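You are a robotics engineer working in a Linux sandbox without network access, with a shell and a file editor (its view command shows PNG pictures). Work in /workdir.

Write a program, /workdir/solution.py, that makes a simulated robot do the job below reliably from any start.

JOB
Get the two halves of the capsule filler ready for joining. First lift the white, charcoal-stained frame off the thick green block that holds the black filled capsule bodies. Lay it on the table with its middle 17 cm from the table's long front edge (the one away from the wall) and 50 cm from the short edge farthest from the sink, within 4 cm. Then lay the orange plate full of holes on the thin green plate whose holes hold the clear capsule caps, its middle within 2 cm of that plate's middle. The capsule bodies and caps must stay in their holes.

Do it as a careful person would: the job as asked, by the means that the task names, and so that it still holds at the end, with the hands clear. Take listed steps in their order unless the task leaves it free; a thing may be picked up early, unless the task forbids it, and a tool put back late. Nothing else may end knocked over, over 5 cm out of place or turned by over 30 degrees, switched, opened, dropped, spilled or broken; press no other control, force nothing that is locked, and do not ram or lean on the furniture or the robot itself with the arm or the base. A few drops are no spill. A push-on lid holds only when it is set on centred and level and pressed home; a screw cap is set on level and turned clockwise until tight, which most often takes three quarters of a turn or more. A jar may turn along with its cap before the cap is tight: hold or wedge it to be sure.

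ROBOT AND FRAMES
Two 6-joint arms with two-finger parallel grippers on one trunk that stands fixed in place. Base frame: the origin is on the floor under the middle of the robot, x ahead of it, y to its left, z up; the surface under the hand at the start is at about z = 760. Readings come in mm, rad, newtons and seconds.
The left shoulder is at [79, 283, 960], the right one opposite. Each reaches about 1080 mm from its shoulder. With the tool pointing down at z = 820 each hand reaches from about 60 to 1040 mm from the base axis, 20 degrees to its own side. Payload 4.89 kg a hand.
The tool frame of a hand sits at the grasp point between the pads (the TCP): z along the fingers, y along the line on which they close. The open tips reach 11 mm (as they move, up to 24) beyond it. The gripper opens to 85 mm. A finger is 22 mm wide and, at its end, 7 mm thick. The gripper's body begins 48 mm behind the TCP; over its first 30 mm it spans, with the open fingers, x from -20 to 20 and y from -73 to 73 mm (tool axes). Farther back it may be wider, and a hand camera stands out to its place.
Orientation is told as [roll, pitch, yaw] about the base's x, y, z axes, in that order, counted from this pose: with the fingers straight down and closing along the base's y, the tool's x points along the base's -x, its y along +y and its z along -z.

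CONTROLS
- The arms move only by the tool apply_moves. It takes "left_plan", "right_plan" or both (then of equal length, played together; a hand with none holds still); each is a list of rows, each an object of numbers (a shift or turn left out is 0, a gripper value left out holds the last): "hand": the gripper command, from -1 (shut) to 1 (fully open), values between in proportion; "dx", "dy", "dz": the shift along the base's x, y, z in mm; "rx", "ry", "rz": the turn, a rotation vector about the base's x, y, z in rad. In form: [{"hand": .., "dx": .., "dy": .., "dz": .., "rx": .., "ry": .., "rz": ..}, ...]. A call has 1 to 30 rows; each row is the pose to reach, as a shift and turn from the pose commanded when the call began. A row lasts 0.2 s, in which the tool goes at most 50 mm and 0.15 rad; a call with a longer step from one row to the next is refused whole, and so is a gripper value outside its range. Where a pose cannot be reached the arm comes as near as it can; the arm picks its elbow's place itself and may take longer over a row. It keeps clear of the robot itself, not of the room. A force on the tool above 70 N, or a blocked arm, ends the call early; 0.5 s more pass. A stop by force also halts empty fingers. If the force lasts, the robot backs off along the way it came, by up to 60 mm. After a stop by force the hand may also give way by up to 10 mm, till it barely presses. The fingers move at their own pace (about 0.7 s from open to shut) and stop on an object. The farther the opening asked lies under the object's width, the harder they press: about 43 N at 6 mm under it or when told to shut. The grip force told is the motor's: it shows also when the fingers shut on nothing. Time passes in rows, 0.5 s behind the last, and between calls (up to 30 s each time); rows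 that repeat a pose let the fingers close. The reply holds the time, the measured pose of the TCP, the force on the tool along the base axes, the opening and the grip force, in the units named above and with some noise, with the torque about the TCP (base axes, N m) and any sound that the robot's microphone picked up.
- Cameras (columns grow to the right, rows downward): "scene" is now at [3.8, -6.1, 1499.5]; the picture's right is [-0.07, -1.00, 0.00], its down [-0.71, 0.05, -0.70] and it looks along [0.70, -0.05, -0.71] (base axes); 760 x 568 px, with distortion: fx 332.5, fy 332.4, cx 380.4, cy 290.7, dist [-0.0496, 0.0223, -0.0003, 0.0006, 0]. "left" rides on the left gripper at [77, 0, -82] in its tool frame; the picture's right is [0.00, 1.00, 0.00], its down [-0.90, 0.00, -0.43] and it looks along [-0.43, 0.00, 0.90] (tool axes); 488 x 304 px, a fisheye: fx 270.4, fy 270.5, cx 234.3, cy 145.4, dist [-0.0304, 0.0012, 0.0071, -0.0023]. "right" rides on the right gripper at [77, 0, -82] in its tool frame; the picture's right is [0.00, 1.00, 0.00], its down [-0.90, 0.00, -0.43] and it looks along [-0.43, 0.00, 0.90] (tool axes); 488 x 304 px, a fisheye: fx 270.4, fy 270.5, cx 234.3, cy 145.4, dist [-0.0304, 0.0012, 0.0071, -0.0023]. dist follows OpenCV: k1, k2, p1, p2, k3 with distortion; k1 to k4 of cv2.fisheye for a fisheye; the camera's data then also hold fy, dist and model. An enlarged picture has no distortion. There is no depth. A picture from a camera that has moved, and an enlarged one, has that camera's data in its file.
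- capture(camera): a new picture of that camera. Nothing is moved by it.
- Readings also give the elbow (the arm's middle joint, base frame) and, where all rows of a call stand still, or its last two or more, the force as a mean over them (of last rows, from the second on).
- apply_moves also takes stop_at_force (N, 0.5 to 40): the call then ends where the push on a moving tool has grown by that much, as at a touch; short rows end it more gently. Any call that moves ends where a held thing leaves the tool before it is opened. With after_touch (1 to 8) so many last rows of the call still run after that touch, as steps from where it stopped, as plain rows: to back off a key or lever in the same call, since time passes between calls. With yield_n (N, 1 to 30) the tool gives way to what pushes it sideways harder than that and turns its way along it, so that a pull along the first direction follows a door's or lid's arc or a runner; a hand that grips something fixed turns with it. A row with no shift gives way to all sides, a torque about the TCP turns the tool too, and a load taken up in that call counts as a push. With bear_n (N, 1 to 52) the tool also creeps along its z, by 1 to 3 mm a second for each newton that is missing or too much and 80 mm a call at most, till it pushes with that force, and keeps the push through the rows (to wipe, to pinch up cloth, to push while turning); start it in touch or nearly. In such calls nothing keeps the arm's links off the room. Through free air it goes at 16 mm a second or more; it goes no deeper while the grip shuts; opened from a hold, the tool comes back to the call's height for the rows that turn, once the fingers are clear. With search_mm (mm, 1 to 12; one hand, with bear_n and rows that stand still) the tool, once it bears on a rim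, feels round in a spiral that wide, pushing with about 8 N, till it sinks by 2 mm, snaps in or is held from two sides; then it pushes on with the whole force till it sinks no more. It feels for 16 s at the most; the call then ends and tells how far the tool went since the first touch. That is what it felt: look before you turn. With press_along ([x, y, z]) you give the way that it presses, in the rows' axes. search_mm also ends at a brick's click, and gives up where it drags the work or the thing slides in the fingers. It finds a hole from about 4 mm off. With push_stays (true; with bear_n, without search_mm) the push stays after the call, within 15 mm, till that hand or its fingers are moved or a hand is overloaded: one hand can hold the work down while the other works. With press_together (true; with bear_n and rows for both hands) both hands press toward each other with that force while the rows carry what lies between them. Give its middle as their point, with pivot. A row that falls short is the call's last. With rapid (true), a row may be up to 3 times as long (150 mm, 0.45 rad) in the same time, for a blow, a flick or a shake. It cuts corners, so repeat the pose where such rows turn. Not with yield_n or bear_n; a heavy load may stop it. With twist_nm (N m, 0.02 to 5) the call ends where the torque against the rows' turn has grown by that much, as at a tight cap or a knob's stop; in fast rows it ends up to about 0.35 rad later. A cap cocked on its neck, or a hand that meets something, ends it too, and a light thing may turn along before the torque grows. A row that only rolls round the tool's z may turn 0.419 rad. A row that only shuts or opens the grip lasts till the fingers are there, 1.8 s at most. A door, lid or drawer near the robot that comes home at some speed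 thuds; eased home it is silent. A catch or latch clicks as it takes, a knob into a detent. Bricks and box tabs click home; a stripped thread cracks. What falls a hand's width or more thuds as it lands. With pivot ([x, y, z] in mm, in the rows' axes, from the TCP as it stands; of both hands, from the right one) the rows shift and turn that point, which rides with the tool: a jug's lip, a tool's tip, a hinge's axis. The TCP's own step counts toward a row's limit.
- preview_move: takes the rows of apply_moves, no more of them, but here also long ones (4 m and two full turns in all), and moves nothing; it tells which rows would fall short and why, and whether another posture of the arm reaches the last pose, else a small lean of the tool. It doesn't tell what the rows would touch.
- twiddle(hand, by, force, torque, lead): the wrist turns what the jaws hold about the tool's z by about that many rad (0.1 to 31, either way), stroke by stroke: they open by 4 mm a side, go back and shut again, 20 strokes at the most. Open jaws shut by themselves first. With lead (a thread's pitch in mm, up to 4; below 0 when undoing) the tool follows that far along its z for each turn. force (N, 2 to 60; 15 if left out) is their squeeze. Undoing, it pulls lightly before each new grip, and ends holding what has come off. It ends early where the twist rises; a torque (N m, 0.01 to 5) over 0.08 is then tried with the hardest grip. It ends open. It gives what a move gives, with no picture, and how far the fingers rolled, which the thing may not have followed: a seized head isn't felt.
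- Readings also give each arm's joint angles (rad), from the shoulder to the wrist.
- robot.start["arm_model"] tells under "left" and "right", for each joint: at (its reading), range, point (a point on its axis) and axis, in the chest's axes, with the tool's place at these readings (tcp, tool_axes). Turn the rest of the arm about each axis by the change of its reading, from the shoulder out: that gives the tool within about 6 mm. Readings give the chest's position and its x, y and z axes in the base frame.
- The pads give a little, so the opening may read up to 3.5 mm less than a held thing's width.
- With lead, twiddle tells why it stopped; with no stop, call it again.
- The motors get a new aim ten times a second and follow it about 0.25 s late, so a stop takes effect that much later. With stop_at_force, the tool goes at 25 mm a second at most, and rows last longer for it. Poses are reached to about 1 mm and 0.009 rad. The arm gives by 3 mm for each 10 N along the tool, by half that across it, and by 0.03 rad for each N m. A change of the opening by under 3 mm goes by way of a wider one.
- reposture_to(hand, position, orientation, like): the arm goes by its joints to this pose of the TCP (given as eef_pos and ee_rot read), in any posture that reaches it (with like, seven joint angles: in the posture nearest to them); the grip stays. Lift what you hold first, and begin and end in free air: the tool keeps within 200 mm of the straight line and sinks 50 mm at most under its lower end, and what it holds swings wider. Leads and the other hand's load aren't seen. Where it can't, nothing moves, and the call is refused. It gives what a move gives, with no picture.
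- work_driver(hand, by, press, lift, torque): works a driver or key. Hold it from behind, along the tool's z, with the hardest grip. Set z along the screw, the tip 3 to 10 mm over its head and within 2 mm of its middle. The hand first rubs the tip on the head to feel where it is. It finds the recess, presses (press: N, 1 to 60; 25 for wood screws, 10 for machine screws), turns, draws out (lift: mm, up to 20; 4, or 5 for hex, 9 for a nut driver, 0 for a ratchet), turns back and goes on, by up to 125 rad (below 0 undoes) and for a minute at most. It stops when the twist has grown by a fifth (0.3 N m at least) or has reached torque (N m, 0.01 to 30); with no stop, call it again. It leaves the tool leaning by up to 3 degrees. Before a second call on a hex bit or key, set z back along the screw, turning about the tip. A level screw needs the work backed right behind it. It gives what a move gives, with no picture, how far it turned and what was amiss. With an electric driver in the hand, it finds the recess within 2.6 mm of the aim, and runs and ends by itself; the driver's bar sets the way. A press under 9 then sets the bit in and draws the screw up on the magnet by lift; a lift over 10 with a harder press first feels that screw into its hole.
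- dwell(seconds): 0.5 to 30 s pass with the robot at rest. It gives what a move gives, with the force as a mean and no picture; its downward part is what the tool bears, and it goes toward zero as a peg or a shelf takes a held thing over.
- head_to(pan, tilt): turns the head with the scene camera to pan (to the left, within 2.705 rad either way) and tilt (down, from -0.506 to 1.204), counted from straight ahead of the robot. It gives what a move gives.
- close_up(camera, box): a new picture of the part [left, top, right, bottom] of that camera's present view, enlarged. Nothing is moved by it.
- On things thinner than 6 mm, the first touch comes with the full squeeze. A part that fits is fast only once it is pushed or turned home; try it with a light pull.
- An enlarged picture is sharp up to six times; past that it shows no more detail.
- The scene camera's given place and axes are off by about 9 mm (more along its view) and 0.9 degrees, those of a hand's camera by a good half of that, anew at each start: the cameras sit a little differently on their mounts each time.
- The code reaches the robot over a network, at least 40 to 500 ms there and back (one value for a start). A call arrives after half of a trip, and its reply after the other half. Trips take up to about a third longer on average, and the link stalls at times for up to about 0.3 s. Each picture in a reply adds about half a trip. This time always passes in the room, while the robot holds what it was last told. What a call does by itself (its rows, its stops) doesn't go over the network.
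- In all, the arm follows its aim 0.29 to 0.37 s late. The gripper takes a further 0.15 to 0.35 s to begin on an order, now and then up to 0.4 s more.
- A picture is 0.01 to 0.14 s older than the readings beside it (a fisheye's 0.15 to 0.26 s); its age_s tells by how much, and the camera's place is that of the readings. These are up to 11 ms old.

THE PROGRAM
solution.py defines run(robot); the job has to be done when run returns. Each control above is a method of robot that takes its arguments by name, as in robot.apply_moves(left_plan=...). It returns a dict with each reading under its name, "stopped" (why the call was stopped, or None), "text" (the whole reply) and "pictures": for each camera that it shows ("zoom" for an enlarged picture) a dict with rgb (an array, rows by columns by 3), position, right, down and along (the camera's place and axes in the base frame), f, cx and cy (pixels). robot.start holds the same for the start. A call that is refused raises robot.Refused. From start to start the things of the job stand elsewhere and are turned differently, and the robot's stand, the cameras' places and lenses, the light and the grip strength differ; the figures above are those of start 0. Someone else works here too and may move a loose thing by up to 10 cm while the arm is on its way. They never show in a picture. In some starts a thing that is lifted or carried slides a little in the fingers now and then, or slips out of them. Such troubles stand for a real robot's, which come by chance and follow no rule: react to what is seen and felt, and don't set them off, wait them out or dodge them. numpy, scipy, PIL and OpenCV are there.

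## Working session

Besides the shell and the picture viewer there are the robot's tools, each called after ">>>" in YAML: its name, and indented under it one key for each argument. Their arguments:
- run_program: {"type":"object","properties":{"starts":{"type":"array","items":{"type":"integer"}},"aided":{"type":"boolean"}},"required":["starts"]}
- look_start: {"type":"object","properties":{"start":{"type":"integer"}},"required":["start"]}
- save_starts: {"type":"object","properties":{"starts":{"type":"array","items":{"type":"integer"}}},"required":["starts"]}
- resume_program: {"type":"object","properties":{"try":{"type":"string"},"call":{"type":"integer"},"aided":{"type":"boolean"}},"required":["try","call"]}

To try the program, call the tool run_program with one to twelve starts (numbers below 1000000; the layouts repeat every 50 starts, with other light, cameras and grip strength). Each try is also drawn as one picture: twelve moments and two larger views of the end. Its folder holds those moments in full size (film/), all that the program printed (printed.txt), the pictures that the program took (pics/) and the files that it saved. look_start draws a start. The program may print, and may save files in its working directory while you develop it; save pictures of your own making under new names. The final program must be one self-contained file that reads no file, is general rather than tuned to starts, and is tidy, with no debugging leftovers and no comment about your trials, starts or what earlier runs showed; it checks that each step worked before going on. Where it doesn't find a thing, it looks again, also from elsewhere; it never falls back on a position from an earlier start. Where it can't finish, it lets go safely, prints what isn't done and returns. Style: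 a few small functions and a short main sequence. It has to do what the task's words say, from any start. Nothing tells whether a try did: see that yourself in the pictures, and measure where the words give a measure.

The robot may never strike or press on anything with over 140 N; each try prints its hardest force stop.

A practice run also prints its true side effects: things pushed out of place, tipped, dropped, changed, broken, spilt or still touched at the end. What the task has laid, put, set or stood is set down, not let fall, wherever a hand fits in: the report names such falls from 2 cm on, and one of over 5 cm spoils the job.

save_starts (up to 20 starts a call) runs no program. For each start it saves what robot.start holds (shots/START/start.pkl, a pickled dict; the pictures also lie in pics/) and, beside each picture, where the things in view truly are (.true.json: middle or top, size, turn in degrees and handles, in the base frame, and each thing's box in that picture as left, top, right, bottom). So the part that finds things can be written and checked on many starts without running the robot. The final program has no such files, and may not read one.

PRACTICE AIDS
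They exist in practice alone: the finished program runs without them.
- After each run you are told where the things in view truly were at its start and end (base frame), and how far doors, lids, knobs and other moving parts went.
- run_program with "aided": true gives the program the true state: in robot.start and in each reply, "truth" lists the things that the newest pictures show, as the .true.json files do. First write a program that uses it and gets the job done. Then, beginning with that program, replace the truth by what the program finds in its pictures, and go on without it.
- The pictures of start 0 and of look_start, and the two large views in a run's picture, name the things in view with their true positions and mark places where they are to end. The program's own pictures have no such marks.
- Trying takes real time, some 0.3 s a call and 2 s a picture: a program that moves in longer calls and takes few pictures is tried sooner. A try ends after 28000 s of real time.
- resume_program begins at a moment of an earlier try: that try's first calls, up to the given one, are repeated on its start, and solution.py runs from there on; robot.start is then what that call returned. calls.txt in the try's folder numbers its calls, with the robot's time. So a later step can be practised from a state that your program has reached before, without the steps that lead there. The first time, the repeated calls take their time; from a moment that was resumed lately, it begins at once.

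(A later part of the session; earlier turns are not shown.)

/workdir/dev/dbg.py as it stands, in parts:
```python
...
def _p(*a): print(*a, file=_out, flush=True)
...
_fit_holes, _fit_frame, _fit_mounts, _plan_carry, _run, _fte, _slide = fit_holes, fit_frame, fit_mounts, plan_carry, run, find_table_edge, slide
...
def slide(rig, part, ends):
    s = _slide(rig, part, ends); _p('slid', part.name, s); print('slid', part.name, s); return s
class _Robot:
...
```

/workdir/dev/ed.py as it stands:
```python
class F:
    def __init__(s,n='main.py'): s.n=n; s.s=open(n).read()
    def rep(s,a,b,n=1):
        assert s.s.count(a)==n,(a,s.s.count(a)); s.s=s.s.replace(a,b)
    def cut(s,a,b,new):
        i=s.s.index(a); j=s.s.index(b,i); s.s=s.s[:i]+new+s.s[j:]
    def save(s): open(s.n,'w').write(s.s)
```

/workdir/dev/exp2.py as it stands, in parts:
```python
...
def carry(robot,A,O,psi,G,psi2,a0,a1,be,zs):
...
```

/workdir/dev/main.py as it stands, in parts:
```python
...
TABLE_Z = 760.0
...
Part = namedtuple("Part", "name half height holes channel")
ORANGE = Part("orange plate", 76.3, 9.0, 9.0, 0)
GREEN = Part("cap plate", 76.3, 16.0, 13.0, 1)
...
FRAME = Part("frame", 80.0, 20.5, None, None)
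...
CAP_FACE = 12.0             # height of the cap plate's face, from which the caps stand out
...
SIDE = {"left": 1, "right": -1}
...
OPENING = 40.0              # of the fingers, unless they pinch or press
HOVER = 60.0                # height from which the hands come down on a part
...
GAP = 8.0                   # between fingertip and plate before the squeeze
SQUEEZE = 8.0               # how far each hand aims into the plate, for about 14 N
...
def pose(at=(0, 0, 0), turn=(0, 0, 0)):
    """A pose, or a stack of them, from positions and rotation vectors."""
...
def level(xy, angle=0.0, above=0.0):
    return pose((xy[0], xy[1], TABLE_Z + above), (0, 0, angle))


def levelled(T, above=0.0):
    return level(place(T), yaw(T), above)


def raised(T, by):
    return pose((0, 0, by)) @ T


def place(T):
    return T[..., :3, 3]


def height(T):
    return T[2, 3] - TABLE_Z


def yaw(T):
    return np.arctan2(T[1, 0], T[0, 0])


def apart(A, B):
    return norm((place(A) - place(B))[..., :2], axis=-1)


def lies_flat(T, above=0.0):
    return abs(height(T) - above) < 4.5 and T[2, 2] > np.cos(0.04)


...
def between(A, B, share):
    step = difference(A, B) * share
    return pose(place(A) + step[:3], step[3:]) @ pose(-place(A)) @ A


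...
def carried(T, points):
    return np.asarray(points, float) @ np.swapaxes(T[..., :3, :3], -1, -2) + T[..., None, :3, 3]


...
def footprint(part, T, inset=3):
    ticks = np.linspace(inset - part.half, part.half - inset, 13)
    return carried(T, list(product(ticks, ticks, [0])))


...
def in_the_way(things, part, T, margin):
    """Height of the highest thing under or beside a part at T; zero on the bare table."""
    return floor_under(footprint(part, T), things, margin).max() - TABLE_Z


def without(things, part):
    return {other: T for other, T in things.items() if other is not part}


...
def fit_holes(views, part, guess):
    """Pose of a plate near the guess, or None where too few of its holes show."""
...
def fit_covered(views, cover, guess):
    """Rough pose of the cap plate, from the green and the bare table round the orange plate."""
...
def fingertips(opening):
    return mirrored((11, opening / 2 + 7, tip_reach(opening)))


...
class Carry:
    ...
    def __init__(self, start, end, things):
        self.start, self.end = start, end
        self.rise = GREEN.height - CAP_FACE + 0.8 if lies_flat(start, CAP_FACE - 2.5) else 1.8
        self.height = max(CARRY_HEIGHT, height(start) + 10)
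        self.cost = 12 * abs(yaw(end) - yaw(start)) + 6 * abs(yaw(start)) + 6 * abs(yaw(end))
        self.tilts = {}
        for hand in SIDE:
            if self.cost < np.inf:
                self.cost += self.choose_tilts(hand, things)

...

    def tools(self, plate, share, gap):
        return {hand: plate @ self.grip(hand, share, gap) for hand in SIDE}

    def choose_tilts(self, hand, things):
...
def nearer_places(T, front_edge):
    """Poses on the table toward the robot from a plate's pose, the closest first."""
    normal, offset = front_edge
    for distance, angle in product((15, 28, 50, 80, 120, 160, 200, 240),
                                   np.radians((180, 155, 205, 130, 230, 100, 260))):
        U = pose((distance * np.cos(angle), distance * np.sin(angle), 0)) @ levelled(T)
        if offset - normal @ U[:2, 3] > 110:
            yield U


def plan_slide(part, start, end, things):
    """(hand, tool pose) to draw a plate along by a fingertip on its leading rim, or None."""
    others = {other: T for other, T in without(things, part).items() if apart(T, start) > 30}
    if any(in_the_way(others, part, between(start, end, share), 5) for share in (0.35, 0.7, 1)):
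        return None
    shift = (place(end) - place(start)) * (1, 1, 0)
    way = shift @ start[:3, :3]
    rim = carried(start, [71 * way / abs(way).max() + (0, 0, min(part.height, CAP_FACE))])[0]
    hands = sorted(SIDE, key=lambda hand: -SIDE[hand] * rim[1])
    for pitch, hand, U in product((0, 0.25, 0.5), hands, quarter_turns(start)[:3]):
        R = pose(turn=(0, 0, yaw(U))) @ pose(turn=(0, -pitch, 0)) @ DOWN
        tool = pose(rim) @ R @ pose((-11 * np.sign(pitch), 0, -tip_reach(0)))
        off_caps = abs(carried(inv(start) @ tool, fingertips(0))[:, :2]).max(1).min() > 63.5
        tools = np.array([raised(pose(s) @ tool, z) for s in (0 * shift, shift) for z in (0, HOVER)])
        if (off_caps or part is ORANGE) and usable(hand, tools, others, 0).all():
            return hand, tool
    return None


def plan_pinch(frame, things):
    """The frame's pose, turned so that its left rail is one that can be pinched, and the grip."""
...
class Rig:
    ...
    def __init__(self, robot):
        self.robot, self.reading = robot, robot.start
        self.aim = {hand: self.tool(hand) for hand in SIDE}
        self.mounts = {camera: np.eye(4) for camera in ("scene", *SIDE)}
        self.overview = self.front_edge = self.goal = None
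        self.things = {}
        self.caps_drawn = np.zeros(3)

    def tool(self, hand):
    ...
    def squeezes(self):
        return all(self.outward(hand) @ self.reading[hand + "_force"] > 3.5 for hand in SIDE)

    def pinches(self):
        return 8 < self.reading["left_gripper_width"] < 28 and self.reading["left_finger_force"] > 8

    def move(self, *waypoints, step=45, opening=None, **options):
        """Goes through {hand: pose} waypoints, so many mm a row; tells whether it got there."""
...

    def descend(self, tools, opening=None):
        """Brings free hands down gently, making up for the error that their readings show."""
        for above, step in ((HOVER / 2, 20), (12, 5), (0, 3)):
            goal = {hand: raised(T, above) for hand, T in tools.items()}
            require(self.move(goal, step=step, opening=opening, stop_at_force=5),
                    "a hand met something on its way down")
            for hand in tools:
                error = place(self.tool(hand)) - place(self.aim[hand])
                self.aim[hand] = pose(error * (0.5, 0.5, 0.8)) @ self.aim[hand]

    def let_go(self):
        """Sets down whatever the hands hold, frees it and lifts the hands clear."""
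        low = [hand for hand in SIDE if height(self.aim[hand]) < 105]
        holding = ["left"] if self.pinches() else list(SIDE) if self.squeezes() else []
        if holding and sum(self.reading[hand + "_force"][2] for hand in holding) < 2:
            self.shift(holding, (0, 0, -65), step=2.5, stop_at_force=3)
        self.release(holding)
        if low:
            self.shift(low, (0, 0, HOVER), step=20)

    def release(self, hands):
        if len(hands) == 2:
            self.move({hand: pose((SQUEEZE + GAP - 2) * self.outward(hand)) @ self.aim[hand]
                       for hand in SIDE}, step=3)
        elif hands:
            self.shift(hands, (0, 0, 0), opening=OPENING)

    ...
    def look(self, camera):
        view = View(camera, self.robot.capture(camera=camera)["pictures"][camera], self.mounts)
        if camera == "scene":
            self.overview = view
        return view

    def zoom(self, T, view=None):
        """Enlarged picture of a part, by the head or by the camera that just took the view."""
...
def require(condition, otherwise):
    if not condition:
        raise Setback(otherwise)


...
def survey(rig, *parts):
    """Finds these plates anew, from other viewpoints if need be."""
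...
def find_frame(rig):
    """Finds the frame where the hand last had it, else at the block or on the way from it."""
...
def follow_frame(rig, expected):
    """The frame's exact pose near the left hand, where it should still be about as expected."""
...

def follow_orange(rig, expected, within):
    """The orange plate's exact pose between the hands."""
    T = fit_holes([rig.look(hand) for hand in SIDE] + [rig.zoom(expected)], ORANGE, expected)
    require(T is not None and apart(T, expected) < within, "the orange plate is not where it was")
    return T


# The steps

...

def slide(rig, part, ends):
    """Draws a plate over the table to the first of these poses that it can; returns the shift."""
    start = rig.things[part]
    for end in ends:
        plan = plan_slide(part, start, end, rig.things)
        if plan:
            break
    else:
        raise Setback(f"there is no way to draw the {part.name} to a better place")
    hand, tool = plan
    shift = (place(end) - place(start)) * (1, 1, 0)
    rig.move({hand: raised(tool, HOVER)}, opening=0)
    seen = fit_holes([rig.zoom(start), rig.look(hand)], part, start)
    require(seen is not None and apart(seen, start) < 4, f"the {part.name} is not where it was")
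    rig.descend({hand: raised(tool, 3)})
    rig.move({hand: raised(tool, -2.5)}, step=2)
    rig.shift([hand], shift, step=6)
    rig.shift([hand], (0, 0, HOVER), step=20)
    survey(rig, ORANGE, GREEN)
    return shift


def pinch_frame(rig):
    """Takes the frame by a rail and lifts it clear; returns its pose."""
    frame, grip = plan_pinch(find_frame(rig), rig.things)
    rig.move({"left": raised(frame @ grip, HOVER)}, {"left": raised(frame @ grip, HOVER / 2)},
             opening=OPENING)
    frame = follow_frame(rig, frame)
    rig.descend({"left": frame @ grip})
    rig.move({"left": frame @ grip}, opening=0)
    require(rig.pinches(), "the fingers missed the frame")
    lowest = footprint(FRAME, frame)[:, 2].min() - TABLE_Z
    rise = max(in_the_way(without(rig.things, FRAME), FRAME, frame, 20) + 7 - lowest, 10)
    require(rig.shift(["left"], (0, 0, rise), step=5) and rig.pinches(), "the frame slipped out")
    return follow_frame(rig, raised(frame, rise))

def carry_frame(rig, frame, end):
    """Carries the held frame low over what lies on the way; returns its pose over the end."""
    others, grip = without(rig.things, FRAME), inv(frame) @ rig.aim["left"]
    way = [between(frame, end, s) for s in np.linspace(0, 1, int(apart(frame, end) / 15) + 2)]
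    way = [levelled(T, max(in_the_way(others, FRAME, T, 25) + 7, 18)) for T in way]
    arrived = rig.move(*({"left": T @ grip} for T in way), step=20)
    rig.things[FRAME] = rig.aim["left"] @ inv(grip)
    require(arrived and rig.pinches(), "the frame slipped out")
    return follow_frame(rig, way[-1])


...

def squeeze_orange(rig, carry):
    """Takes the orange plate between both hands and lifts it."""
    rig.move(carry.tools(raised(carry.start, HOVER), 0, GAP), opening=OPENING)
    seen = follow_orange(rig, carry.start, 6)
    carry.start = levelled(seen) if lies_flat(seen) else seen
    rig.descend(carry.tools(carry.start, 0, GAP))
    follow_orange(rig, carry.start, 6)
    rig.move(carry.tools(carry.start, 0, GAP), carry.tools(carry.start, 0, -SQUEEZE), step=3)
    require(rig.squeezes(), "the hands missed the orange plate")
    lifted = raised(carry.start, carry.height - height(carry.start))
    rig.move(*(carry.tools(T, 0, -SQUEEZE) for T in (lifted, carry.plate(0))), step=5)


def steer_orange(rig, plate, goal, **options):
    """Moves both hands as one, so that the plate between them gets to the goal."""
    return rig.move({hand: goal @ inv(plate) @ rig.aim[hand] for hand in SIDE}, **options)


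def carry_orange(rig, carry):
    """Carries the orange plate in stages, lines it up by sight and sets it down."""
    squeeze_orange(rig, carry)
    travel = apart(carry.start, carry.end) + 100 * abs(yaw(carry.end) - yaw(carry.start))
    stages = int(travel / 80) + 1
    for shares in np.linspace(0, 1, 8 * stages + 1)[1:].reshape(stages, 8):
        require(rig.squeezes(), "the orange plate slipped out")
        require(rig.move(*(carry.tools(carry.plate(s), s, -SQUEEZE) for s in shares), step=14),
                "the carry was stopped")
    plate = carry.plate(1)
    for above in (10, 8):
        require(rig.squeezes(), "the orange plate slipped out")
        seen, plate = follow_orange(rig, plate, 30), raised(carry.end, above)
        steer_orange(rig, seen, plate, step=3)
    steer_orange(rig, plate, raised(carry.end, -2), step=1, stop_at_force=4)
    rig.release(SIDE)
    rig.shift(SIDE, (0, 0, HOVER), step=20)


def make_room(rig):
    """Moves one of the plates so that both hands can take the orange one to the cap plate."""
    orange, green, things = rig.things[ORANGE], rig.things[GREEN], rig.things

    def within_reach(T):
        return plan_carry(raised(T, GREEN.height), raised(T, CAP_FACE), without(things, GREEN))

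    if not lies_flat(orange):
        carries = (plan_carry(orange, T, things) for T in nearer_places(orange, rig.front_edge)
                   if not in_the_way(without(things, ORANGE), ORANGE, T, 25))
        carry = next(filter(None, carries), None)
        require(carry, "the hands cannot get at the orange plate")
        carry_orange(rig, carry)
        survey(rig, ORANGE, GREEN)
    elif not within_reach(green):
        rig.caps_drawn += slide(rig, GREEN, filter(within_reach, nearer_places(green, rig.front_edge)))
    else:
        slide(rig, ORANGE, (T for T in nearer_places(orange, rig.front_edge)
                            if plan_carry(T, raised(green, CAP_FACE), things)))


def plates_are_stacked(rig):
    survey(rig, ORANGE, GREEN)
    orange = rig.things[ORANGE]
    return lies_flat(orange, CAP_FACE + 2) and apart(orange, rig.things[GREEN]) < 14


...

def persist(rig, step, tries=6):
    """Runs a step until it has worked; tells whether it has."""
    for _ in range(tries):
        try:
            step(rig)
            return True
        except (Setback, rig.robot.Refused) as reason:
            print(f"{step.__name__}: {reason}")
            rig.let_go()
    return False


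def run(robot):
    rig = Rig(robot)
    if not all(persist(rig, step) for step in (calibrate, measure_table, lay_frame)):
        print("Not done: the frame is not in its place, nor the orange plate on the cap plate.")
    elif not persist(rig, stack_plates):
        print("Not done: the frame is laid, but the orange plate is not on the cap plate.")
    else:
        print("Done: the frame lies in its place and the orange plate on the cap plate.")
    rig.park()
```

```bash
cd /workdir; for s in 6 12; do echo == $s; grep -B6 -A8 'SETBACK' runs/010_start$s/dbg.txt | cut -c1-200; done; echo == 8;  grep -B8 -A10 'SETBACK' runs/010_start8/dbg.txt | cut -c1-200; echo == 15; sed -n '/^slid cap/,$p' runs/010_start15/dbg.txt | cut -c1-180
```

```text
== 6
  #44 57.2 descend l[859.4, 272.2, 825.5] F[-0.6, 0.3, -0.2] w40.4
  #45 59.4 pinch_frame l[859.6, 272.4, 824.4] F[0.5, -0.3, 0.1] w15.1
  #46 61.7 pinch_frame l[859.4, 271.7, 848.5] F[-0.6, -0.7, 0.3] w15.1
14 edges frame 27 -> (861.5,199.4,h53.9,y-0.9,t1.1) 0.37 1.2s  true [860.0, 199.0, 826.0] 0.0 0
  #49 68.7 carry_frame l[623.6, 271.0, 813.7] F[0.5, -0.2, 1.0] w0.0
     > stopped in row 20 (left hand): the held thing left the tool; the commanded pose is now the measured one
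SETBACK the frame slipped out
  #50 70.8 let_go l[624.7, 271.1, 873.0] F[-0.3, 0.2, 0.7] w0.0
  #51 74.2 park l[401.0, 599.5, 1001.3] F[0.0, 0.6, -0.1] w40.0 r[398.5, -598.9, 998.7] F[-0.3, -0.2, 0.0] w40.3
15 holes block [99] (838.0,200.0,h0.0,y0.0,t0.0) -> (860.3,201.4,h-0.1,y0.1,t0.5)  true [860.0, 200.0, 793.0] 0 
16 holes orange plate [104] (862.0,0.0,h0.0,y0.0,t0.0) -> (864.4,-3.6,h1.3,y-6.7,t0.1)  true [866.0, -4.0, 764.0] 83.0 0
17 holes cap plate [104] (806.0,-380.0,h0.0,y0.0,t0.0) -> (808.9,-382.7,h0.7,y23.1,t0.0)  true [810.0, -383.0, 772.0] 23.0 
  #56 79.7 find_frame l[573.7, 273.6, 921.7] F[-0.1, -0.2, -0.1] w85.0
18 edges frame 33750 -> (679.1,201.9,h-0.6,y0.6,t0.5) 0.61 2.1s  true [679.0, 201.0, 770.0] 0.0 0
  #59 85.8 pinch_frame l[677.8, 272.2, 824.1] F[-1.4, -0.2, 0.3] w39.9
== 12
  #44 45.2 descend l[860.8, 371.1, 823.0] F[0.3, -1.0, 0.2] w40.0
  #45 47.1 pinch_frame l[860.8, 371.2, 823.1] F[-0.5, 0.4, 0.3] w15.3
  #46 49.4 pinch_frame l[861.6, 372.1, 847.5] F[-0.5, 0.1, -0.5] w15.3
14 edges frame 27 -> (862.6,298.6,h53.7,y-1.7,t0.7) 0.41 1.1s  true [860.0, 299.0, 826.0] 89.0 0
  #49 54.5 carry_frame l[675.5, 372.1, 813.2] F[-0.3, 0.1, 0.0] w0.1
     > stopped in row 17 (left hand): the held thing left the tool; the commanded pose is now the measured one
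SETBACK the frame slipped out
  #50 56.6 let_go l[676.6, 371.1, 874.7] F[0.9, 0.9, 0.1] w0.1
  #51 59.5 park l[399.1, 598.6, 998.2] F[0.2, 0.4, 0.4] w40.3 r[399.8, -598.9, 1000.8] F[0.2, 0.3, -0.9] w39.8
15 holes block [104] (858.0,-120.0,h0.0,y0.0,t0.0) -> (888.3,-125.3,h-23.4,y-33.6,t0.2)  true [860.0, 300.0, 793.0] 0 
16 holes block [20] (938.0,528.0,h0.0,y0.0,t0.0) -> None  true [860.0, 300.0, 793.0] 0 
17 holes block [77] (870.0,296.0,h0.0,y0.0,t0.0) -> (877.8,299.9,h-3.8,y-0.8,t0.4)  true [860.0, 300.0, 793.0] 0 
18 holes orange plate [104] (670.0,32.0,h0.0,y0.0,t0.0) -> (672.5,31.3,h-0.2,y-2.3,t0.1)  true [673.0, 32.0, 764.0] 88.0 0
19 holes cap plate [104] (886.0,-124.0,h0.0,y0.0,t0.0) -> (888.3,-125.3,h-0.3,y-33.6,t0.2)  true [889.0, -124.0, 772.0] 57.0 
  #58 63.6 find_frame l[624.7, 372.5, 921.8] F[0.0, 0.0, 0.3] w85.2
== 8
19 holes cap plate [104] (674.0,-100.0,h0.0,y0.0,t0.0) -> (676.9,-102.1,h-0.6,y-22.5,t0.1)  true [677.0, -102.0, 772.0] 67.0 
plan (954.9,-104.6,h0.0,y14.7,t0.0) (676.9,-102.1,h12.0,y-22.5,t0.0) {'left': array([30., 22., 10.]), 'right': array([22., 22., 20.])} 49 0.1s
  #64 81.2 squeeze_orange l[930.5, -30.5, 855.6] F[-0.6, -0.3, 0.3] w40.3 r[967.6, -178.0, 855.0] F[0.8, -0.2, 0.9] w39.6
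20 holes orange plate [103, 103, 104] (954.9,-104.6,h0.0,y14.7,t0.0) -> (954.6,-104.8,h-0.0,y14.7,t0.0)  true [955.0, -105.0, 764.0] 15.0 0
  #68 84.3 descend l[931.9, -30.3, 826.9] F[-0.3, -0.3, 0.6] w40.3 r[967.4, -177.7, 825.7] F[0.1, 0.9, 0.4] w39.6
  #69 86.2 descend l[931.5, -30.3, 808.2] F[0.8, 1.0, -0.2] w40.3 r[967.4, -178.4, 806.0] F[0.3, 0.2, -0.6] w39.6
  #70 87.9 descend l[931.9, -28.8, 800.9] F[-0.7, -1.1, 1.2] w40.3 r[967.2, -178.2, 796.8] F[-0.5, -0.5, -0.2] w39.6
     > stopped in row 5 (left hand): the force on the tool changed by as much as was asked; the commanded pose now lies on the row's line, as far along as the tool got
SETBACK a hand met something on its way down
  #71 89.8 let_go l[931.8, -28.8, 861.3] F[0.3, 0.0, 0.5] w40.3 r[967.3, -178.1, 856.7] F[-0.3, 0.7, 0.6] w39.6
  #72 94.7 park l[398.8, 599.2, 999.5] F[0.0, -0.4, -1.0] w40.3 r[400.4, -599.9, 999.5] F[0.4, 0.2, -0.6] w39.6
21 holes block [96] (890.0,248.0,h0.0,y0.0,t0.0) -> (911.0,251.2,h-1.1,y-0.0,t0.4)  true [910.0, 250.0, 793.0] 0 
22 holes orange plate [104] (938.0,-28.0,h0.0,y0.0,t0.0) -> (939.6,-29.1,h0.5,y30.5,t0.1)  true [941.0, -30.0, 764.0] 30.0 0
23 holes cap plate [104] (674.0,-100.0,h0.0,y0.0,t0.0) -> (676.9,-102.1,h-0.6,y-22.5,t0.0)  true [677.0, -102.0, 772.0] 67.0 
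plan (939.6,-29.1,h0.0,y30.5,t0.0) (676.9,-102.1,h12.0,y-22.5,t0.0) {'left': array([22., 22.,  0.]), 'right': array([22., 22., 30.])} 48 0.1s
  #78 100.8 squeeze_orange l[902.3, 35.1, 851.2] F[-0.1, -0.1, 0.0] w40.3 r[968.5, -98.0, 853.9] F[0.3, -0.8, -0.1] w39.6
24 holes orange plate [102, 103, 102] (939.6,-29.1,h0.0,y30.5,t0.0) -> (940.3,-29.4,h0.0,y30.4,t0.1)  true [941.0, -30.0, 764.0] 30.0 0
  #82 103.9 descend l[902.8, 35.3, 822.0] F[-0.3, 0.1, 0.2] w40.3 r[969.7, -98.0, 824.0] F[-0.2, 0.4, -0.6] w39.6
  #83 105.8 descend l[902.9, 34.3, 805.5] F[-0.3, 0.5, -0.1] w40.3 r[970.7, -98.2, 806.2] F[-0.2, 0.0, 0.9] w39.6
== 15
slid cap plate [-45.3  21.1   0. ]
plan (725.3,49.5,h0.0,y75.0,t0.0) (883.8,-279.4,h12.0,y58.3,t0.0) {'left': array([22., 38.,  0.]), 'right': array([15., 15., 20.])} 64 0.1s
  #77 118.1 squeeze_orange l[652.8, 69.3, 852.4] F[-0.3, 0.3, 0.1] w40.3 r[792.1, 26.6, 852.9] F[0.4, -0.4, -0.3] w39.9
23 holes orange plate [102, 104, 72] (725.3,49.5,h0.0,y75.0,t0.0) -> (725.7,49.7,h-0.5,y75.1,t0.2)  true [725.0, 51.0, 764.0] 75.0 0
  #81 121.8 descend l[653.6, 69.3, 823.1] F[-0.3, -0.6, -0.2] w40.3 r[792.8, 26.0, 822.7] F[0.9, -0.6, 0.5] w39.9
  #82 123.8 descend l[653.7, 69.0, 805.1] F[-0.6, -0.1, -0.2] w40.3 r[793.1, 26.8, 805.2] F[0.1, 0.3, 1.0] w39.9
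  #83 125.6 descend l[653.7, 69.2, 799.3] F[0.1, 0.3, 0.4] w40.3 r[793.0, 26.8, 797.1] F[0.2, 0.0, -0.3] w39.9
     > stopped in row 5 (left hand): the force on the tool changed by as much as was asked; the commanded pose now lies on the row's line, as far along as the tool got
SETBACK a hand met something on its way down
  #84 127.6 let_go l[653.6, 69.2, 859.2] F[-0.8, -0.1, -0.1] w40.3 r[793.0, 26.9, 857.3] F[0.9, -0.3, -0.6] w39.9
  #85 132.3 park l[400.4, 599.7, 999.9] F[-0.5, 0.7, 0.4] w40.3 r[400.4, -601.1, 1000.2] F[-0.5, -0.4, -0.3] w39.9
24 holes block [99] (890.0,248.0,h0.0,y0.0,t0.0) -> (913.0,249.4,h-1.7,y-0.1,t0.3)  true [910.0, 250.0, 793.0] 0 
25 holes orange plate [104] (674.0,-4.0,h0.0,y0.0,t0.0) -> (676.8,-7.6,h0.5,y-18.6,t0.1)  true [677.0, -6.0, 764.0] 71.0 0
26 holes cap plate [104] (882.0,-276.0,h0.0,y0.0,t0.0) -> (883.8,-279.4,h0.3,y-31.7,t0.2)  true [884.0, -278.0, 772.0] 58.0 
plan (676.8,-7.6,h0.0,y71.4,t0.0) (883.8,-279.4,h12.0,y58.3,t0.0) {'left': array([22., 38.,  0.]), 'right': array([15., 15., 20.])} 63 0.1s
  #91 138.8 squeeze_orange l[606.8, 14.4, 851.2] F[0.3, 0.2, 0.0] w40.3 r[742.1, -36.8, 853.1] F[0.4, -0.1, 0.0] w39.9
27 holes orange plate [102, 104, 62] (676.8,-7.6,h0.0,y71.4,t0.0) -> (677.3,-7.2,h-0.7,y71.5,t0.2)  true [677.0, -6.0, 764.0] 71.0 0
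  #95 142.4 descend l[606.4, 15.5, 822.5] F[-0.4, -0.3, -0.9] w40.3 r[742.7, -35.8, 823.4] F[0.3, 0.2, 1.2] w39.9
  #96 144.4 descend l[607.3, 16.3, 804.9] F[0.3, 0.9, 0.5] w40.3 r[742.7, -34.9, 804.6] F[-0.2, 0.1, -0.4] w39.9
  #97 146.5 descend l[607.4, 16.1, 793.0] F[0.9, 0.1, -0.5] w40.3 r[742.2, -34.9, 792.5] F[1.0, 0.0, 0.0] w39.9
28 holes orange plate [92, 94, 44] (677.3,-7.2,h0.0,y71.5,t0.0) -> (677.0,-6.9,h-0.5,y71.5,t0.2)  true [677.0, -6.0, 764.0] 71.0 0
  #101 150.4 squeeze_orange l[617.9, 12.7, 791.9] F[-13.4, 4.1, 1.3] w42.5 r[733.0, -32.3, 794.8] F[13.2, -3.9, -0.7] w42.0
  #102 153.0 squeeze_orange l[617.8, 13.3, 816.2] F[-13.8, 5.2, -1.0] w42.7 r[732.9, -32.1, 820.7] F[13.8, -4.8, -1.0] w42.4
  #103 155.9 carry_orange l[658.5, -38.8, 817.4] F[-13.8, 5.9, -1.7] w42.7 r[772.4, -89.4, 820.8] F[13.8, -5.9, -0.7] w42.4
  #104 158.7 carry_orange l[699.7, -90.1, 818.7] F[-14.4, 6.7, -0.4] w42.7 r[813.0, -146.2, 821.1] F[13.9, -6.2, 0.4] w42.4
  #105 161.6 carry_orange l[740.9, -140.8, 818.8] F[-12.9, 7.0, -1.6] w42.7 r[853.0, -202.9, 820.6] F[11.8, -7.1, 0.2] w42.4
  #106 164.4 carry_orange l[781.7, -191.8, 819.8] F[-14.4, 7.2, -1.2] w42.7 r[892.0, -259.8, 819.4] F[13.9, -7.8, -0.7] w42.4
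  #107 167.3 carry_orange l[823.8, -241.8, 820.0] F[-12.7, 8.4, -1.2] w42.7 r[932.0, -316.4, 820.9] F[13.2, -8.2, -0.9] w42.4
29 holes orange plate [91, 95, 41] (883.8,-279.4,h26.0,y58.3,t0.0) -> (884.8,-280.2,h26.6,y58.0,t1.1)  true [884.0, -280.0, 792.0] 58.0 1
  #111 170.4 steer_orange l[822.9, -242.3, 816.5] F[-13.3, 8.9, -0.6] w42.7 r[931.6, -315.9, 814.5] F[13.9, -9.6, -0.8] w42.4
30 holes orange plate [92, 96, 39] (883.8,-279.4,h22.0,y58.3,t0.0) -> (883.8,-279.5,h21.6,y58.5,t0.1)  true [883.0, -279.0, 787.0] 58.0 0
  #115 173.1 steer_orange l[823.1, -242.1, 815.3] F[-14.1, 9.1, -1.0] w42.7 r[931.8, -315.7, 813.5] F[13.7, -8.5, 0.2] w42.4
  #116 176.5 steer_orange l[822.8, -241.5, 806.5] F[-13.7, 7.7, 0.3] w42.7 r[931.4, -315.7, 804.3] F[13.2, -8.3, 0.2] w42.4
  #117 178.8 release l[814.7, -235.9, 807.0] F[-0.3, -0.1, 0.6] w40.3 r[938.7, -319.6, 801.5] F[0.3, 0.4, 0.4] w39.9
  #118 180.8 carry_orange l[815.3, -236.1, 867.2] F[0.2, -0.3, -0.1] w40.3 r[938.7, -319.7, 861.3] F[-1.0, 0.2, -0.5] w39.9
  #119 186.3 park l[401.0, 601.2, 999.5] F[-0.2, 0.7, 0.6] w40.3 r[400.3, -599.2, 999.0] F[0.0, 0.3, -0.5] w39.9
31 holes orange plate [104] (894.0,-280.0,h0.0,y0.0,t0.0) -> (882.7,-279.5,h12.6,y-31.8,t0.1)  true [883.0, -278.0, 776.0] 58.0 0
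32 holes cap plate [99] (930.0,248.0,h0.0,y0.0,t0.0) -> (912.5,249.1,h21.6,y-0.2,t0.2)  true [883.0, -279.0, 772.0] 58.0 
33 holes cap plate [4] (1018.0,496.0,h0.0,y0.0,t0.0) -> None  true [883.0, -279.0, 772.0] 58.0 
34 covered (882.7,-279.5,h0.0,y-31.8,t0.0) -> (877.6,-276.4,h0.0,y-31.8,t0.0) 0.4s  true [883.0, -279.0, 772.0] 58.0 
  #125 192.7 slide r[951.1, -312.0, 866.9] F[0.6, 0.7, 0.0] w0.0
35 holes orange plate [104, 52] (882.7,-279.5,h12.6,y-31.8,t0.1) -> (882.9,-279.5,h12.7,y-31.5,t0.1)  true [883.0, -278.0, 776.0] 58.0 0
  #128 195.8 descend r[951.1, -312.3, 840.1] F[0.0, 1.1, 0.5] w0.0
  #129 197.9 descend r[951.6, -312.2, 822.9] F[0.2, -0.1, 0.0] w0.0
  #130 200.2 descend r[952.0, -312.0, 810.9] F[-0.1, 0.0, -1.0] w0.0
  #131 202.0 slide r[951.6, -312.1, 806.8] F[-0.1, 1.0, 2.1] w0.0
  #132 205.1 slide r[996.5, -333.4, 805.1] F[-0.1, -0.4, 0.5] w0.0
  #133 207.1 slide r[996.1, -333.3, 864.7] F[-0.1, -0.3, -0.4] w0.0
  #134 211.4 park l[401.0, 601.0, 999.7] F[0.5, 0.3, 0.5] w40.3 r[400.7, -598.5, 999.3] F[-0.2, 0.7, -0.5] w39.8
36 holes orange plate [104] (898.0,-284.0,h0.0,y0.0,t0.0) -> (885.8,-280.9,h12.6,y-31.7,t0.1)  true [886.0, -279.0, 776.0] 58.0 0
37 holes cap plate [100] (930.0,248.0,h0.0,y0.0,t0.0) -> (912.5,249.0,h21.6,y-0.2,t0.2)  true [885.0, -279.0, 772.0] 58.0 
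38 holes cap plate [15] (1018.0,496.0,h0.0,y0.0,t0.0) -> None  true [885.0, -279.0, 772.0] 58.0 
39 covered (885.8,-280.9,h0.0,y-31.7,t0.0) -> (880.7,-277.8,h0.0,y-31.7,t0.0) 0.4s  true [885.0, -279.0, 772.0] 58.0 
slid orange plate [ 45.3 -21.1   0. ]
40 holes orange plate [104] (898.0,-284.0,h0.0,y0.0,t0.0) -> (885.8,-280.9,h12.6,y-31.7,t0.1)  true [886.0, -279.0, 776.0] 58.0 0
41 holes cap plate [100] (930.0,248.0,h0.0,y0.0,t0.0) -> (912.7,249.1,h21.5,y-0.2,t0.2)  true [885.0, -279.0, 772.0] 58.0 
42 holes cap plate [1] (1018.0,496.0,h0.0,y0.0,t0.0) -> None  true [885.0, -279.0, 772.0] 58.0 
43 covered (885.8,-280.9,h0.0,y-31.7,t0.0) -> (880.7,-277.8,h0.0,y-31.7,t0.0) 0.4s  true [885.0, -279.0, 772.0] 58.0 
```

```bash
cd /workdir; for s in 6 2; do grep -B2 -A3 ' slide ' runs/010_start$s/dbg.txt | cut -c1-160; done; grep -h 'covered' runs/010*/dbg.txt | cut -c1-160;  grep -h 'edges frame' runs/010*/dbg.txt | awk '{print $4,$7}' | sort | uniq -c | tr '\n' ';'; grep -h '     >' runs/010*/dbg.txt | cut -c1-70 | sed 's/[0-9]\+/N/g' | sort | uniq -c
```

```text
plan (808.9,-382.7,h16.0,y23.1,t0.0) (808.9,-382.7,h12.0,y23.1,t0.0) {'left': array([30., 30., 20.]), 'right': array([22., 22.,  0.])} 54 0.0s
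plan (854.7,-15.1,h0.0,y-6.7,t0.0) (808.9,-382.7,h12.0,y23.1,t0.0) {'left': array([15., 45.,  0.]), 'right': array([22., 22.,  0.])} 34 0.0s
  #84 129.8 slide r[808.1, -67.5, 849.8] F[0.0, -0.2, -0.6] w0.0
26 holes orange plate [99, 88] (864.4,-3.6,h0.0,y-6.7,t0.0) -> (864.8,-3.9,h0.8,y-6.7,t0.2)  true [866.0, -4.0, 764.0] 83.0 0
  #87 133.4 descend r[808.3, -67.4, 823.4] F[0.3, 0.7, 0.1] w0.0
  #88 135.5 descend r[809.1, -68.3, 809.0] F[-0.2, 0.3, -0.4] w0.0
  #89 137.9 descend r[809.5, -69.6, 796.4] F[0.3, 1.0, -0.4] w0.0
  #90 139.9 slide r[809.6, -68.3, 790.3] F[-0.6, -0.1, 0.1] w0.0
  #91 141.8 slide r[799.6, -79.1, 791.2] F[0.2, 0.4, 0.4] w0.0
  #92 144.0 slide r[800.4, -78.9, 851.1] F[-0.1, 0.2, 0.3] w0.0
  #93 148.4 park l[399.9, 601.2, 998.1] F[0.0, 0.3, -0.5] w40.3 r[402.1, -600.9, 997.8] F[-0.3, 0.0, -1.0] w40.3
27 holes orange plate [104] (814.0,24.0,h0.0,y0.0,t0.0) -> (815.5,20.7,h1.2,y-5.2,t0.1)  true [817.0, 20.0, 764.0] 85.0 0
28 holes cap plate [104] (806.0,-380.0,h0.0,y0.0,t0.0) -> (808.9,-382.7,h0.7,y23.1,t0.0)  true [810.0, -383.0, 772.0] 23.0 
--
plan (808.9,-382.7,h16.0,y23.1,t0.0) (808.9,-382.7,h12.0,y23.1,t0.0) {'left': array([30., 30., 20.]), 'right': array([22., 22.,  0.])} 54 0.0s
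plan (783.4,-17.6,h0.0,y-5.2,t0.0) (808.9,-382.7,h12.0,y23.1,t0.0) {'left': array([15., 45.,  0.]), 'right': array([22., 22.,  0.])} 33 0.0s
  #97 155.3 slide r[757.6, -45.5, 851.7] F[0.4, 0.7, -0.7] w0.1
29 holes orange plate [99, 89] (815.5,20.7,h0.0,y-5.2,t0.0) -> (815.8,20.5,h0.9,y-5.2,t0.1)  true [817.0, 20.0, 764.0] 85.0 0
  #100 158.9 descend r[759.5, -44.3, 825.7] F[0.3, -0.4, -0.5] w0.1
  #101 161.1 descend r[760.0, -45.3, 808.6] F[0.0, 0.3, -0.3] w0.1
  #102 163.4 descend r[758.9, -45.4, 796.5] F[0.0, -0.5, -0.7] w0.1
  #103 165.4 slide r[760.2, -45.2, 793.0] F[-0.9, -0.3, 2.2] w0.1
  #104 168.5 slide r[729.5, -82.6, 792.8] F[0.5, 1.4, 5.2] w0.1
  #105 170.7 slide r[727.5, -83.9, 850.7] F[-0.5, 0.2, 0.8] w0.1
  #106 174.9 park l[400.1, 601.0, 998.1] F[-0.7, 0.0, 0.2] w40.3 r[401.1, -600.1, 998.9] F[0.8, -0.3, 0.2] w39.9
30 holes orange plate [104] (782.0,-16.0,h0.0,y0.0,t0.0) -> (784.1,-17.0,h1.9,y-5.2,t0.2)  true [786.0, -17.0, 764.0] 85.0 0
31 holes cap plate [104] (806.0,-380.0,h0.0,y0.0,t0.0) -> (808.9,-382.7,h0.7,y23.1,t0.0)  true [810.0, -383.0, 772.0] 23.0 
21 holes cap plate [104] (922.0,-308.0,h0.0,y0.0,t0.0) -> (924.0,-313.0,h0.7,y14.8,t0.1)  true [925.0, -312.0, 772.0] 15.0 
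plan (898.7,-301.1,h16.0,y14.8,t0.0) (898.7,-301.1,h12.0,y14.8,t0.0) {'left': array([30., 30., 30.]), 'right': array([22., 22.,  0.])} 63 0.0s
  #66 105.4 slide r[838.9, -275.2, 855.6] F[-0.2, 0.4, 0.4] w0.0
22 holes cap plate [80, 87] (924.0,-313.0,h0.0,y14.8,t0.0) -> (926.9,-313.2,h-1.7,y15.0,t0.1)  true [925.0, -312.0, 772.0] 15.0 
  #69 109.3 descend r[839.9, -274.7, 829.1] F[-0.5, 0.3, 0.2] w0.0
  #70 111.6 descend r[839.9, -273.9, 810.7] F[-0.5, 0.0, 0.2] w0.0
  #71 113.9 descend r[840.0, -273.6, 799.1] F[-0.4, 0.3, 0.3] w0.0
  #72 115.9 slide r[840.6, -274.8, 795.6] F[0.6, 0.4, 2.0] w0.0
  #73 118.4 slide r[815.3, -262.6, 795.6] F[0.5, -1.3, 2.7] w0.0
  #74 120.7 slide r[815.3, -261.7, 855.4] F[-0.3, -0.1, 0.0] w0.0
  #75 124.7 park l[400.8, 601.9, 1001.9] F[-1.4, 0.3, 1.0] w40.0 r[397.9, -599.5, 1000.6] F[0.1, -1.6, 0.2] w40.0
23 holes orange plate [104] (682.0,16.0,h0.0,y0.0,t0.0) -> (683.6,15.2,h-0.1,y-2.6,t0.1)  true [683.0, 16.0, 764.0] 87.0 0
24 holes cap plate [104] (898.0,-296.0,h0.0,y0.0,t0.0) -> (900.9,-301.1,h0.4,y14.7,t0.1)  true [901.0, -300.0, 772.0] 15.0 
29 covered (693.2,-268.5,h0.0,y22.2,t0.0) -> (693.2,-268.5,h0.0,y22.2,t0.0) 0.3s  true [693.0, -268.0, 772.0] 22.0 
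27 covered (701.0,-399.0,h0.0,y-34.3,t0.0) -> (696.0,-395.6,h0.0,y-34.3,t0.0) 0.3s  true [702.0, -400.0, 772.0] 56.0 
35 covered (887.2,-126.1,h0.0,y-33.7,t0.0) -> (882.2,-122.8,h0.0,y-33.7,t0.0) 0.4s  true [889.0, -124.0, 772.0] 57.0 
34 covered (882.7,-279.5,h0.0,y-31.8,t0.0) -> (877.6,-276.4,h0.0,y-31.8,t0.0) 0.4s  true [883.0, -279.0, 772.0] 58.0 
39 covered (885.8,-280.9,h0.0,y-31.7,t0.0) -> (880.7,-277.8,h0.0,y-31.7,t0.0) 0.4s  true [885.0, -279.0, 772.0] 58.0 
43 covered (885.8,-280.9,h0.0,y-31.7,t0.0) -> (880.7,-277.8,h0.0,y-31.7,t0.0) 0.4s  true [885.0, -279.0, 772.0] 58.0 
32 covered (899.3,-301.2,h0.0,y15.5,t0.0) -> (899.3,-301.2,h0.0,y20.5,t0.0) 0.4s  true [901.0, -300.0, 772.0] 15.0 
39 covered (808.4,-382.2,h0.0,y23.4,t0.0) -> (808.4,-382.2,h0.0,y18.4,t0.0) 0.4s  true [810.0, -383.0, 772.0] 23.0 
31 covered (677.5,-102.3,h0.0,y-22.4,t0.0) -> (677.5,-102.3,h0.0,y-22.4,t0.0) 0.3s  true [677.0, -102.0, 772.0] 67.0 
27 covered (784.5,-313.0,h0.0,y-7.9,t0.0) -> (778.6,-312.2,h0.0,y-7.9,t0.0) 0.3s  true [786.0, -314.0, 772.0] 82.0 
      3 27 0.37;      2 27 0.38;      2 27 0.39;      2 27 0.40;      3 27 0.41;      2 27 0.43;      2 27 0.44;      1 27 0.45;      2 27 0.46;      2 27 0.47;      3 27 0.48;      1 27 0.49;      1 27 0.50;      2 27 0.51;      3 33750 0.56;      8 33750 0.57;      4 33750 0.58;      2 33750 0.59;      1 33750 0.61;      8      > stopped in row N (left hand): the force on the tool changed by
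      2      > stopped in row N (left hand): the force on the tool changed by 
      2      > stopped in row N (left hand): the held thing left the tool; th
      3      > stopped in row N (right hand): the force on the tool changed b
```

```bash
cd /workdir/dev; python - <<'E'
from ed import F
f=F()
f.cut('    def descend(self','    def let_go','''    def descend(self, tools, *heights):
        """Brings free hands gently down to these heights over their poses.

        It makes up for the error that their readings show, and notes what a fingertip meets.
        """
        for above in heights:
            goal = {hand: raised(T, above) for hand, T in tools.items()}
            arrived = self.move(goal, step=4, stop_at_force=5)
            for hand in tools:
                error = place(self.tool(hand)) - place(self.aim[hand])
                self.aim[hand] = pose(error * (0.5, 0.5, 0.8)) @ self.aim[hand]
                if not arrived and f"({hand} hand)" in self.reading["text"]:
                    self.note_obstacle(hand)
            require(arrived, "a hand met something on its way down")

    def note_obstacle(self, hand):
        tips = carried(self.tool(hand), fingertips(self.reading[hand + "_gripper_width"]))
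        tip = tips[tips[:, 2].argmin()]
        self.things[Part("obstacle", 4, tip[2] + 1 - TABLE_Z, None, None)] = level(tip)

''')
f.rep('''        self.overview = self.front_edge = self.goal = None
        self.things = {}
        self.caps_drawn = np.zeros(3)
''','''        self.overview = self.front_edge = self.goal = self.caps_home = None
        self.things = {}
''')
f.cut('def follow_orange','# The steps','''def follow_orange(rig, expected, within, over=None):
    """The orange plate's exact pose between the hands; checks the cap plate that it is over."""
    views = [rig.look(hand) for hand in SIDE]
    T = fit_holes(views, ORANGE, expected)
    require(T is not None and apart(T, expected) < within, "the orange plate is not where it was")
    if over is not None:
        require(apart(fit_covered(views, T, over), over) < 20, "the cap plate is not where it was")
    return T


''')
f.cut('def slide(rig','def carry_frame','''def slide(rig, part, ends):
    """Draws a plate over the table to the first of these poses that it can."""
    start = rig.things[part]
    plan = next(filter(None, (plan_slide(part, start, end, rig.things) for end in ends)), None)
    require(plan, f"there is no way to draw the {part.name} to a better place")
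    hand, tool, shift = plan
    rig.move({hand: raised(tool, HOVER)}, opening=0)
    rig.descend({hand: tool}, 30, 10)
    seen = fit_holes([rig.zoom(start), rig.look(hand)], part, start)
    require(seen is not None and apart(seen, start) < 6, f"the {part.name} is not where it was")
    rig.move({hand: raised(tool, -5)}, step=2, stop_at_force=3)
    rig.move(*[{hand: rig.aim[hand]}] * 5, {hand: pose(shift) @ rig.aim[hand]},
             step=5, bear_n=9, press_along=[0, 0, -1])
    rig.aim[hand] = rig.tool(hand)
    rig.shift([hand], (0, 0, HOVER), step=20)
    survey(rig, ORANGE, GREEN)


def pinch_frame(rig):
    """Takes the frame by a rail and lifts it clear; returns its pose."""
    frame, grip = plan_pinch(find_frame(rig), rig.things)
    rig.move({"left": raised(frame @ grip, HOVER)}, opening=OPENING)
    rig.descend({"left": frame @ grip}, 35, 18)
    frame = follow_frame(rig, frame)
    rig.descend({"left": frame @ grip}, 0)
    rig.move({"left": frame @ grip}, opening=0)
    require(rig.pinches(), "the fingers missed the frame")
    lowest = footprint(FRAME, frame)[:, 2].min() - TABLE_Z
    rise = max(in_the_way(without(rig.things, FRAME), FRAME, frame, 20) + 7 - lowest, 10)
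    require(rig.shift(["left"], (0, 0, rise), step=5) and rig.pinches(), "the frame slipped out")
    return follow_frame(rig, raised(frame, rise))


''')
f.rep('''    """(hand, tool pose) to draw a plate along by a fingertip on its leading rim, or None."""''','''    """(hand, tool pose, shift) to draw a plate by a fingertip on its leading rim, or None."""''')
f.rep('''    rim = carried(start, [71 * way / abs(way).max() + (0, 0, min(part.height, CAP_FACE))])[0]
''','''    way *= (71 if part is GREEN else 62) / abs(way).max()
    rim = carried(start, [(way[0], way[1], min(part.height, CAP_FACE))])[0]
''')
f.rep('            return hand, tool\n','            return hand, tool, shift\n')
f.cut('def squeeze_orange','def make_room','''def squeeze_orange(rig, carry):
    """Takes the orange plate between both hands and lifts it."""
    rig.move(carry.tools(raised(carry.start, HOVER), 0, GAP), opening=OPENING)
    rig.descend(carry.tools(carry.start, 0, GAP), 30, 12)
    seen = follow_orange(rig, carry.start, 8)
    carry.start = levelled(seen) if lies_flat(seen) else seen
    rig.descend(carry.tools(carry.start, 0, GAP), 10, 0)
    rig.move(carry.tools(carry.start, 0, GAP), carry.tools(carry.start, 0), step=3)
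    require(rig.squeezes(), "the hands missed the orange plate")
    lifted = raised(carry.start, carry.height - height(carry.start))
    rig.move(carry.tools(lifted, 0), carry.tools(carry.plate(0), 0), step=5)
    carry.correct(follow_orange(rig, carry.plate(0), 20), carry.plate(0))


def move_orange(rig, carry, first, last):
    """Moves the held plate from one share of its way to another."""
    way = [carry.tools(carry.plate(share), share)
           for share in np.linspace(first, last, int(abs(last - first) * carry.length / 10) + 2)]
    require(rig.move(*way[1:], step=14), "the carry was stopped")
    require(rig.squeezes(), "the orange plate slipped out")


def carry_orange(rig, carry, onto=None):
    """Carries the orange plate in stages, lines it up by sight and sets it down."""
    squeeze_orange(rig, carry)
    shares = np.linspace(0, 1, int(carry.length / 100) + 2)
    for first, last in zip(shares, shares[1:]):
        move_orange(rig, carry, first, last)
        carry.correct(follow_orange(rig, carry.plate(last), 25), carry.plate(last))
    try:
        for plate in (raised(carry.end, 10), raised(carry.end, 8)):
            rig.move(carry.tools(plate, 1), step=3)
            carry.correct(follow_orange(rig, plate, 25, onto), plate)
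    except Setback:
        if rig.squeezes():
            move_orange(rig, carry, 1, 0)
        raise
    rig.move(carry.tools(plate, 1), carry.tools(raised(carry.end, -2), 1), step=1, stop_at_force=4)
    rig.release(SIDE)
    rig.shift(SIDE, (0, 0, HOVER), step=20)


''')
f.rep('''        rig.caps_drawn += slide(rig, GREEN, filter(within_reach, nearer_places(green, rig.front_edge)))
''','''        rig.caps_home = green if rig.caps_home is None else rig.caps_home
        slide(rig, GREEN, filter(within_reach, nearer_places(green, rig.front_edge)))
''')
f.cut('''        carry_orange(rig, carry)
        require(plates_are_stacked''','def persist','''        carry_orange(rig, carry, onto=rig.things[GREEN])
        require(plates_are_stacked(rig), "the orange plate does not lie on the cap plate's middle")
    orange, home = rig.things[ORANGE], rig.caps_home
    if home is not None and apart(orange, home) > 38:
        slide(rig, ORANGE, (level(place(between(orange, home, share)), yaw(orange), height(orange))
                            for share in (1, 0.8, 0.6)))
        require(plates_are_stacked(rig) and apart(rig.things[ORANGE], home) < 38,
                "the plates are not back where the cap plate lay")


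''')
f.rep('''        self.tilts = {}
''','''        self.length = apart(start, end) + 100 * abs(yaw(end) - yaw(start))
        self.tilts, self.seat = {}, np.eye(4)
''')
f.rep('''    def tools(self, plate, share, gap):
        return {hand: plate @ self.grip(hand, share, gap) for hand in SIDE}
''','''    def tools(self, plate, share, gap=-SQUEEZE):
        return {hand: plate @ self.seat @ self.grip(hand, share, gap) for hand in SIDE}

    def correct(self, seen, meant):
        """Allows from now on for the way the plate was seen to sit between the hands."""
        self.seat = inv(seen) @ meant @ self.seat
''')
f.rep('(15, 28, 50, 80, 120, 160, 200, 240)','(20, 32, 50, 80, 120, 160, 200, 240)')
f.save()
f=F('dbg.py')
f.rep('''    s = _slide(rig, part, ends); _p('slid', part.name, s); print('slid', part.name, s); return s''','''    a = rig.things[part]; _slide(rig, part, ends); s = place(rig.things[part]) - place(a); _p('slid', part.name, s); print('slid', part.name, s)''')
f.rep("def run(robot):\n","def run(robot):\n    import os; _p(os.getcwd(), list(robot.start))\n")
f.save()
E
cd ..; cat dev/main.py dev/dbg.py > solution.py; python -c "import ast;ast.parse(open('solution.py').read())"
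```

```text
(no output)
```

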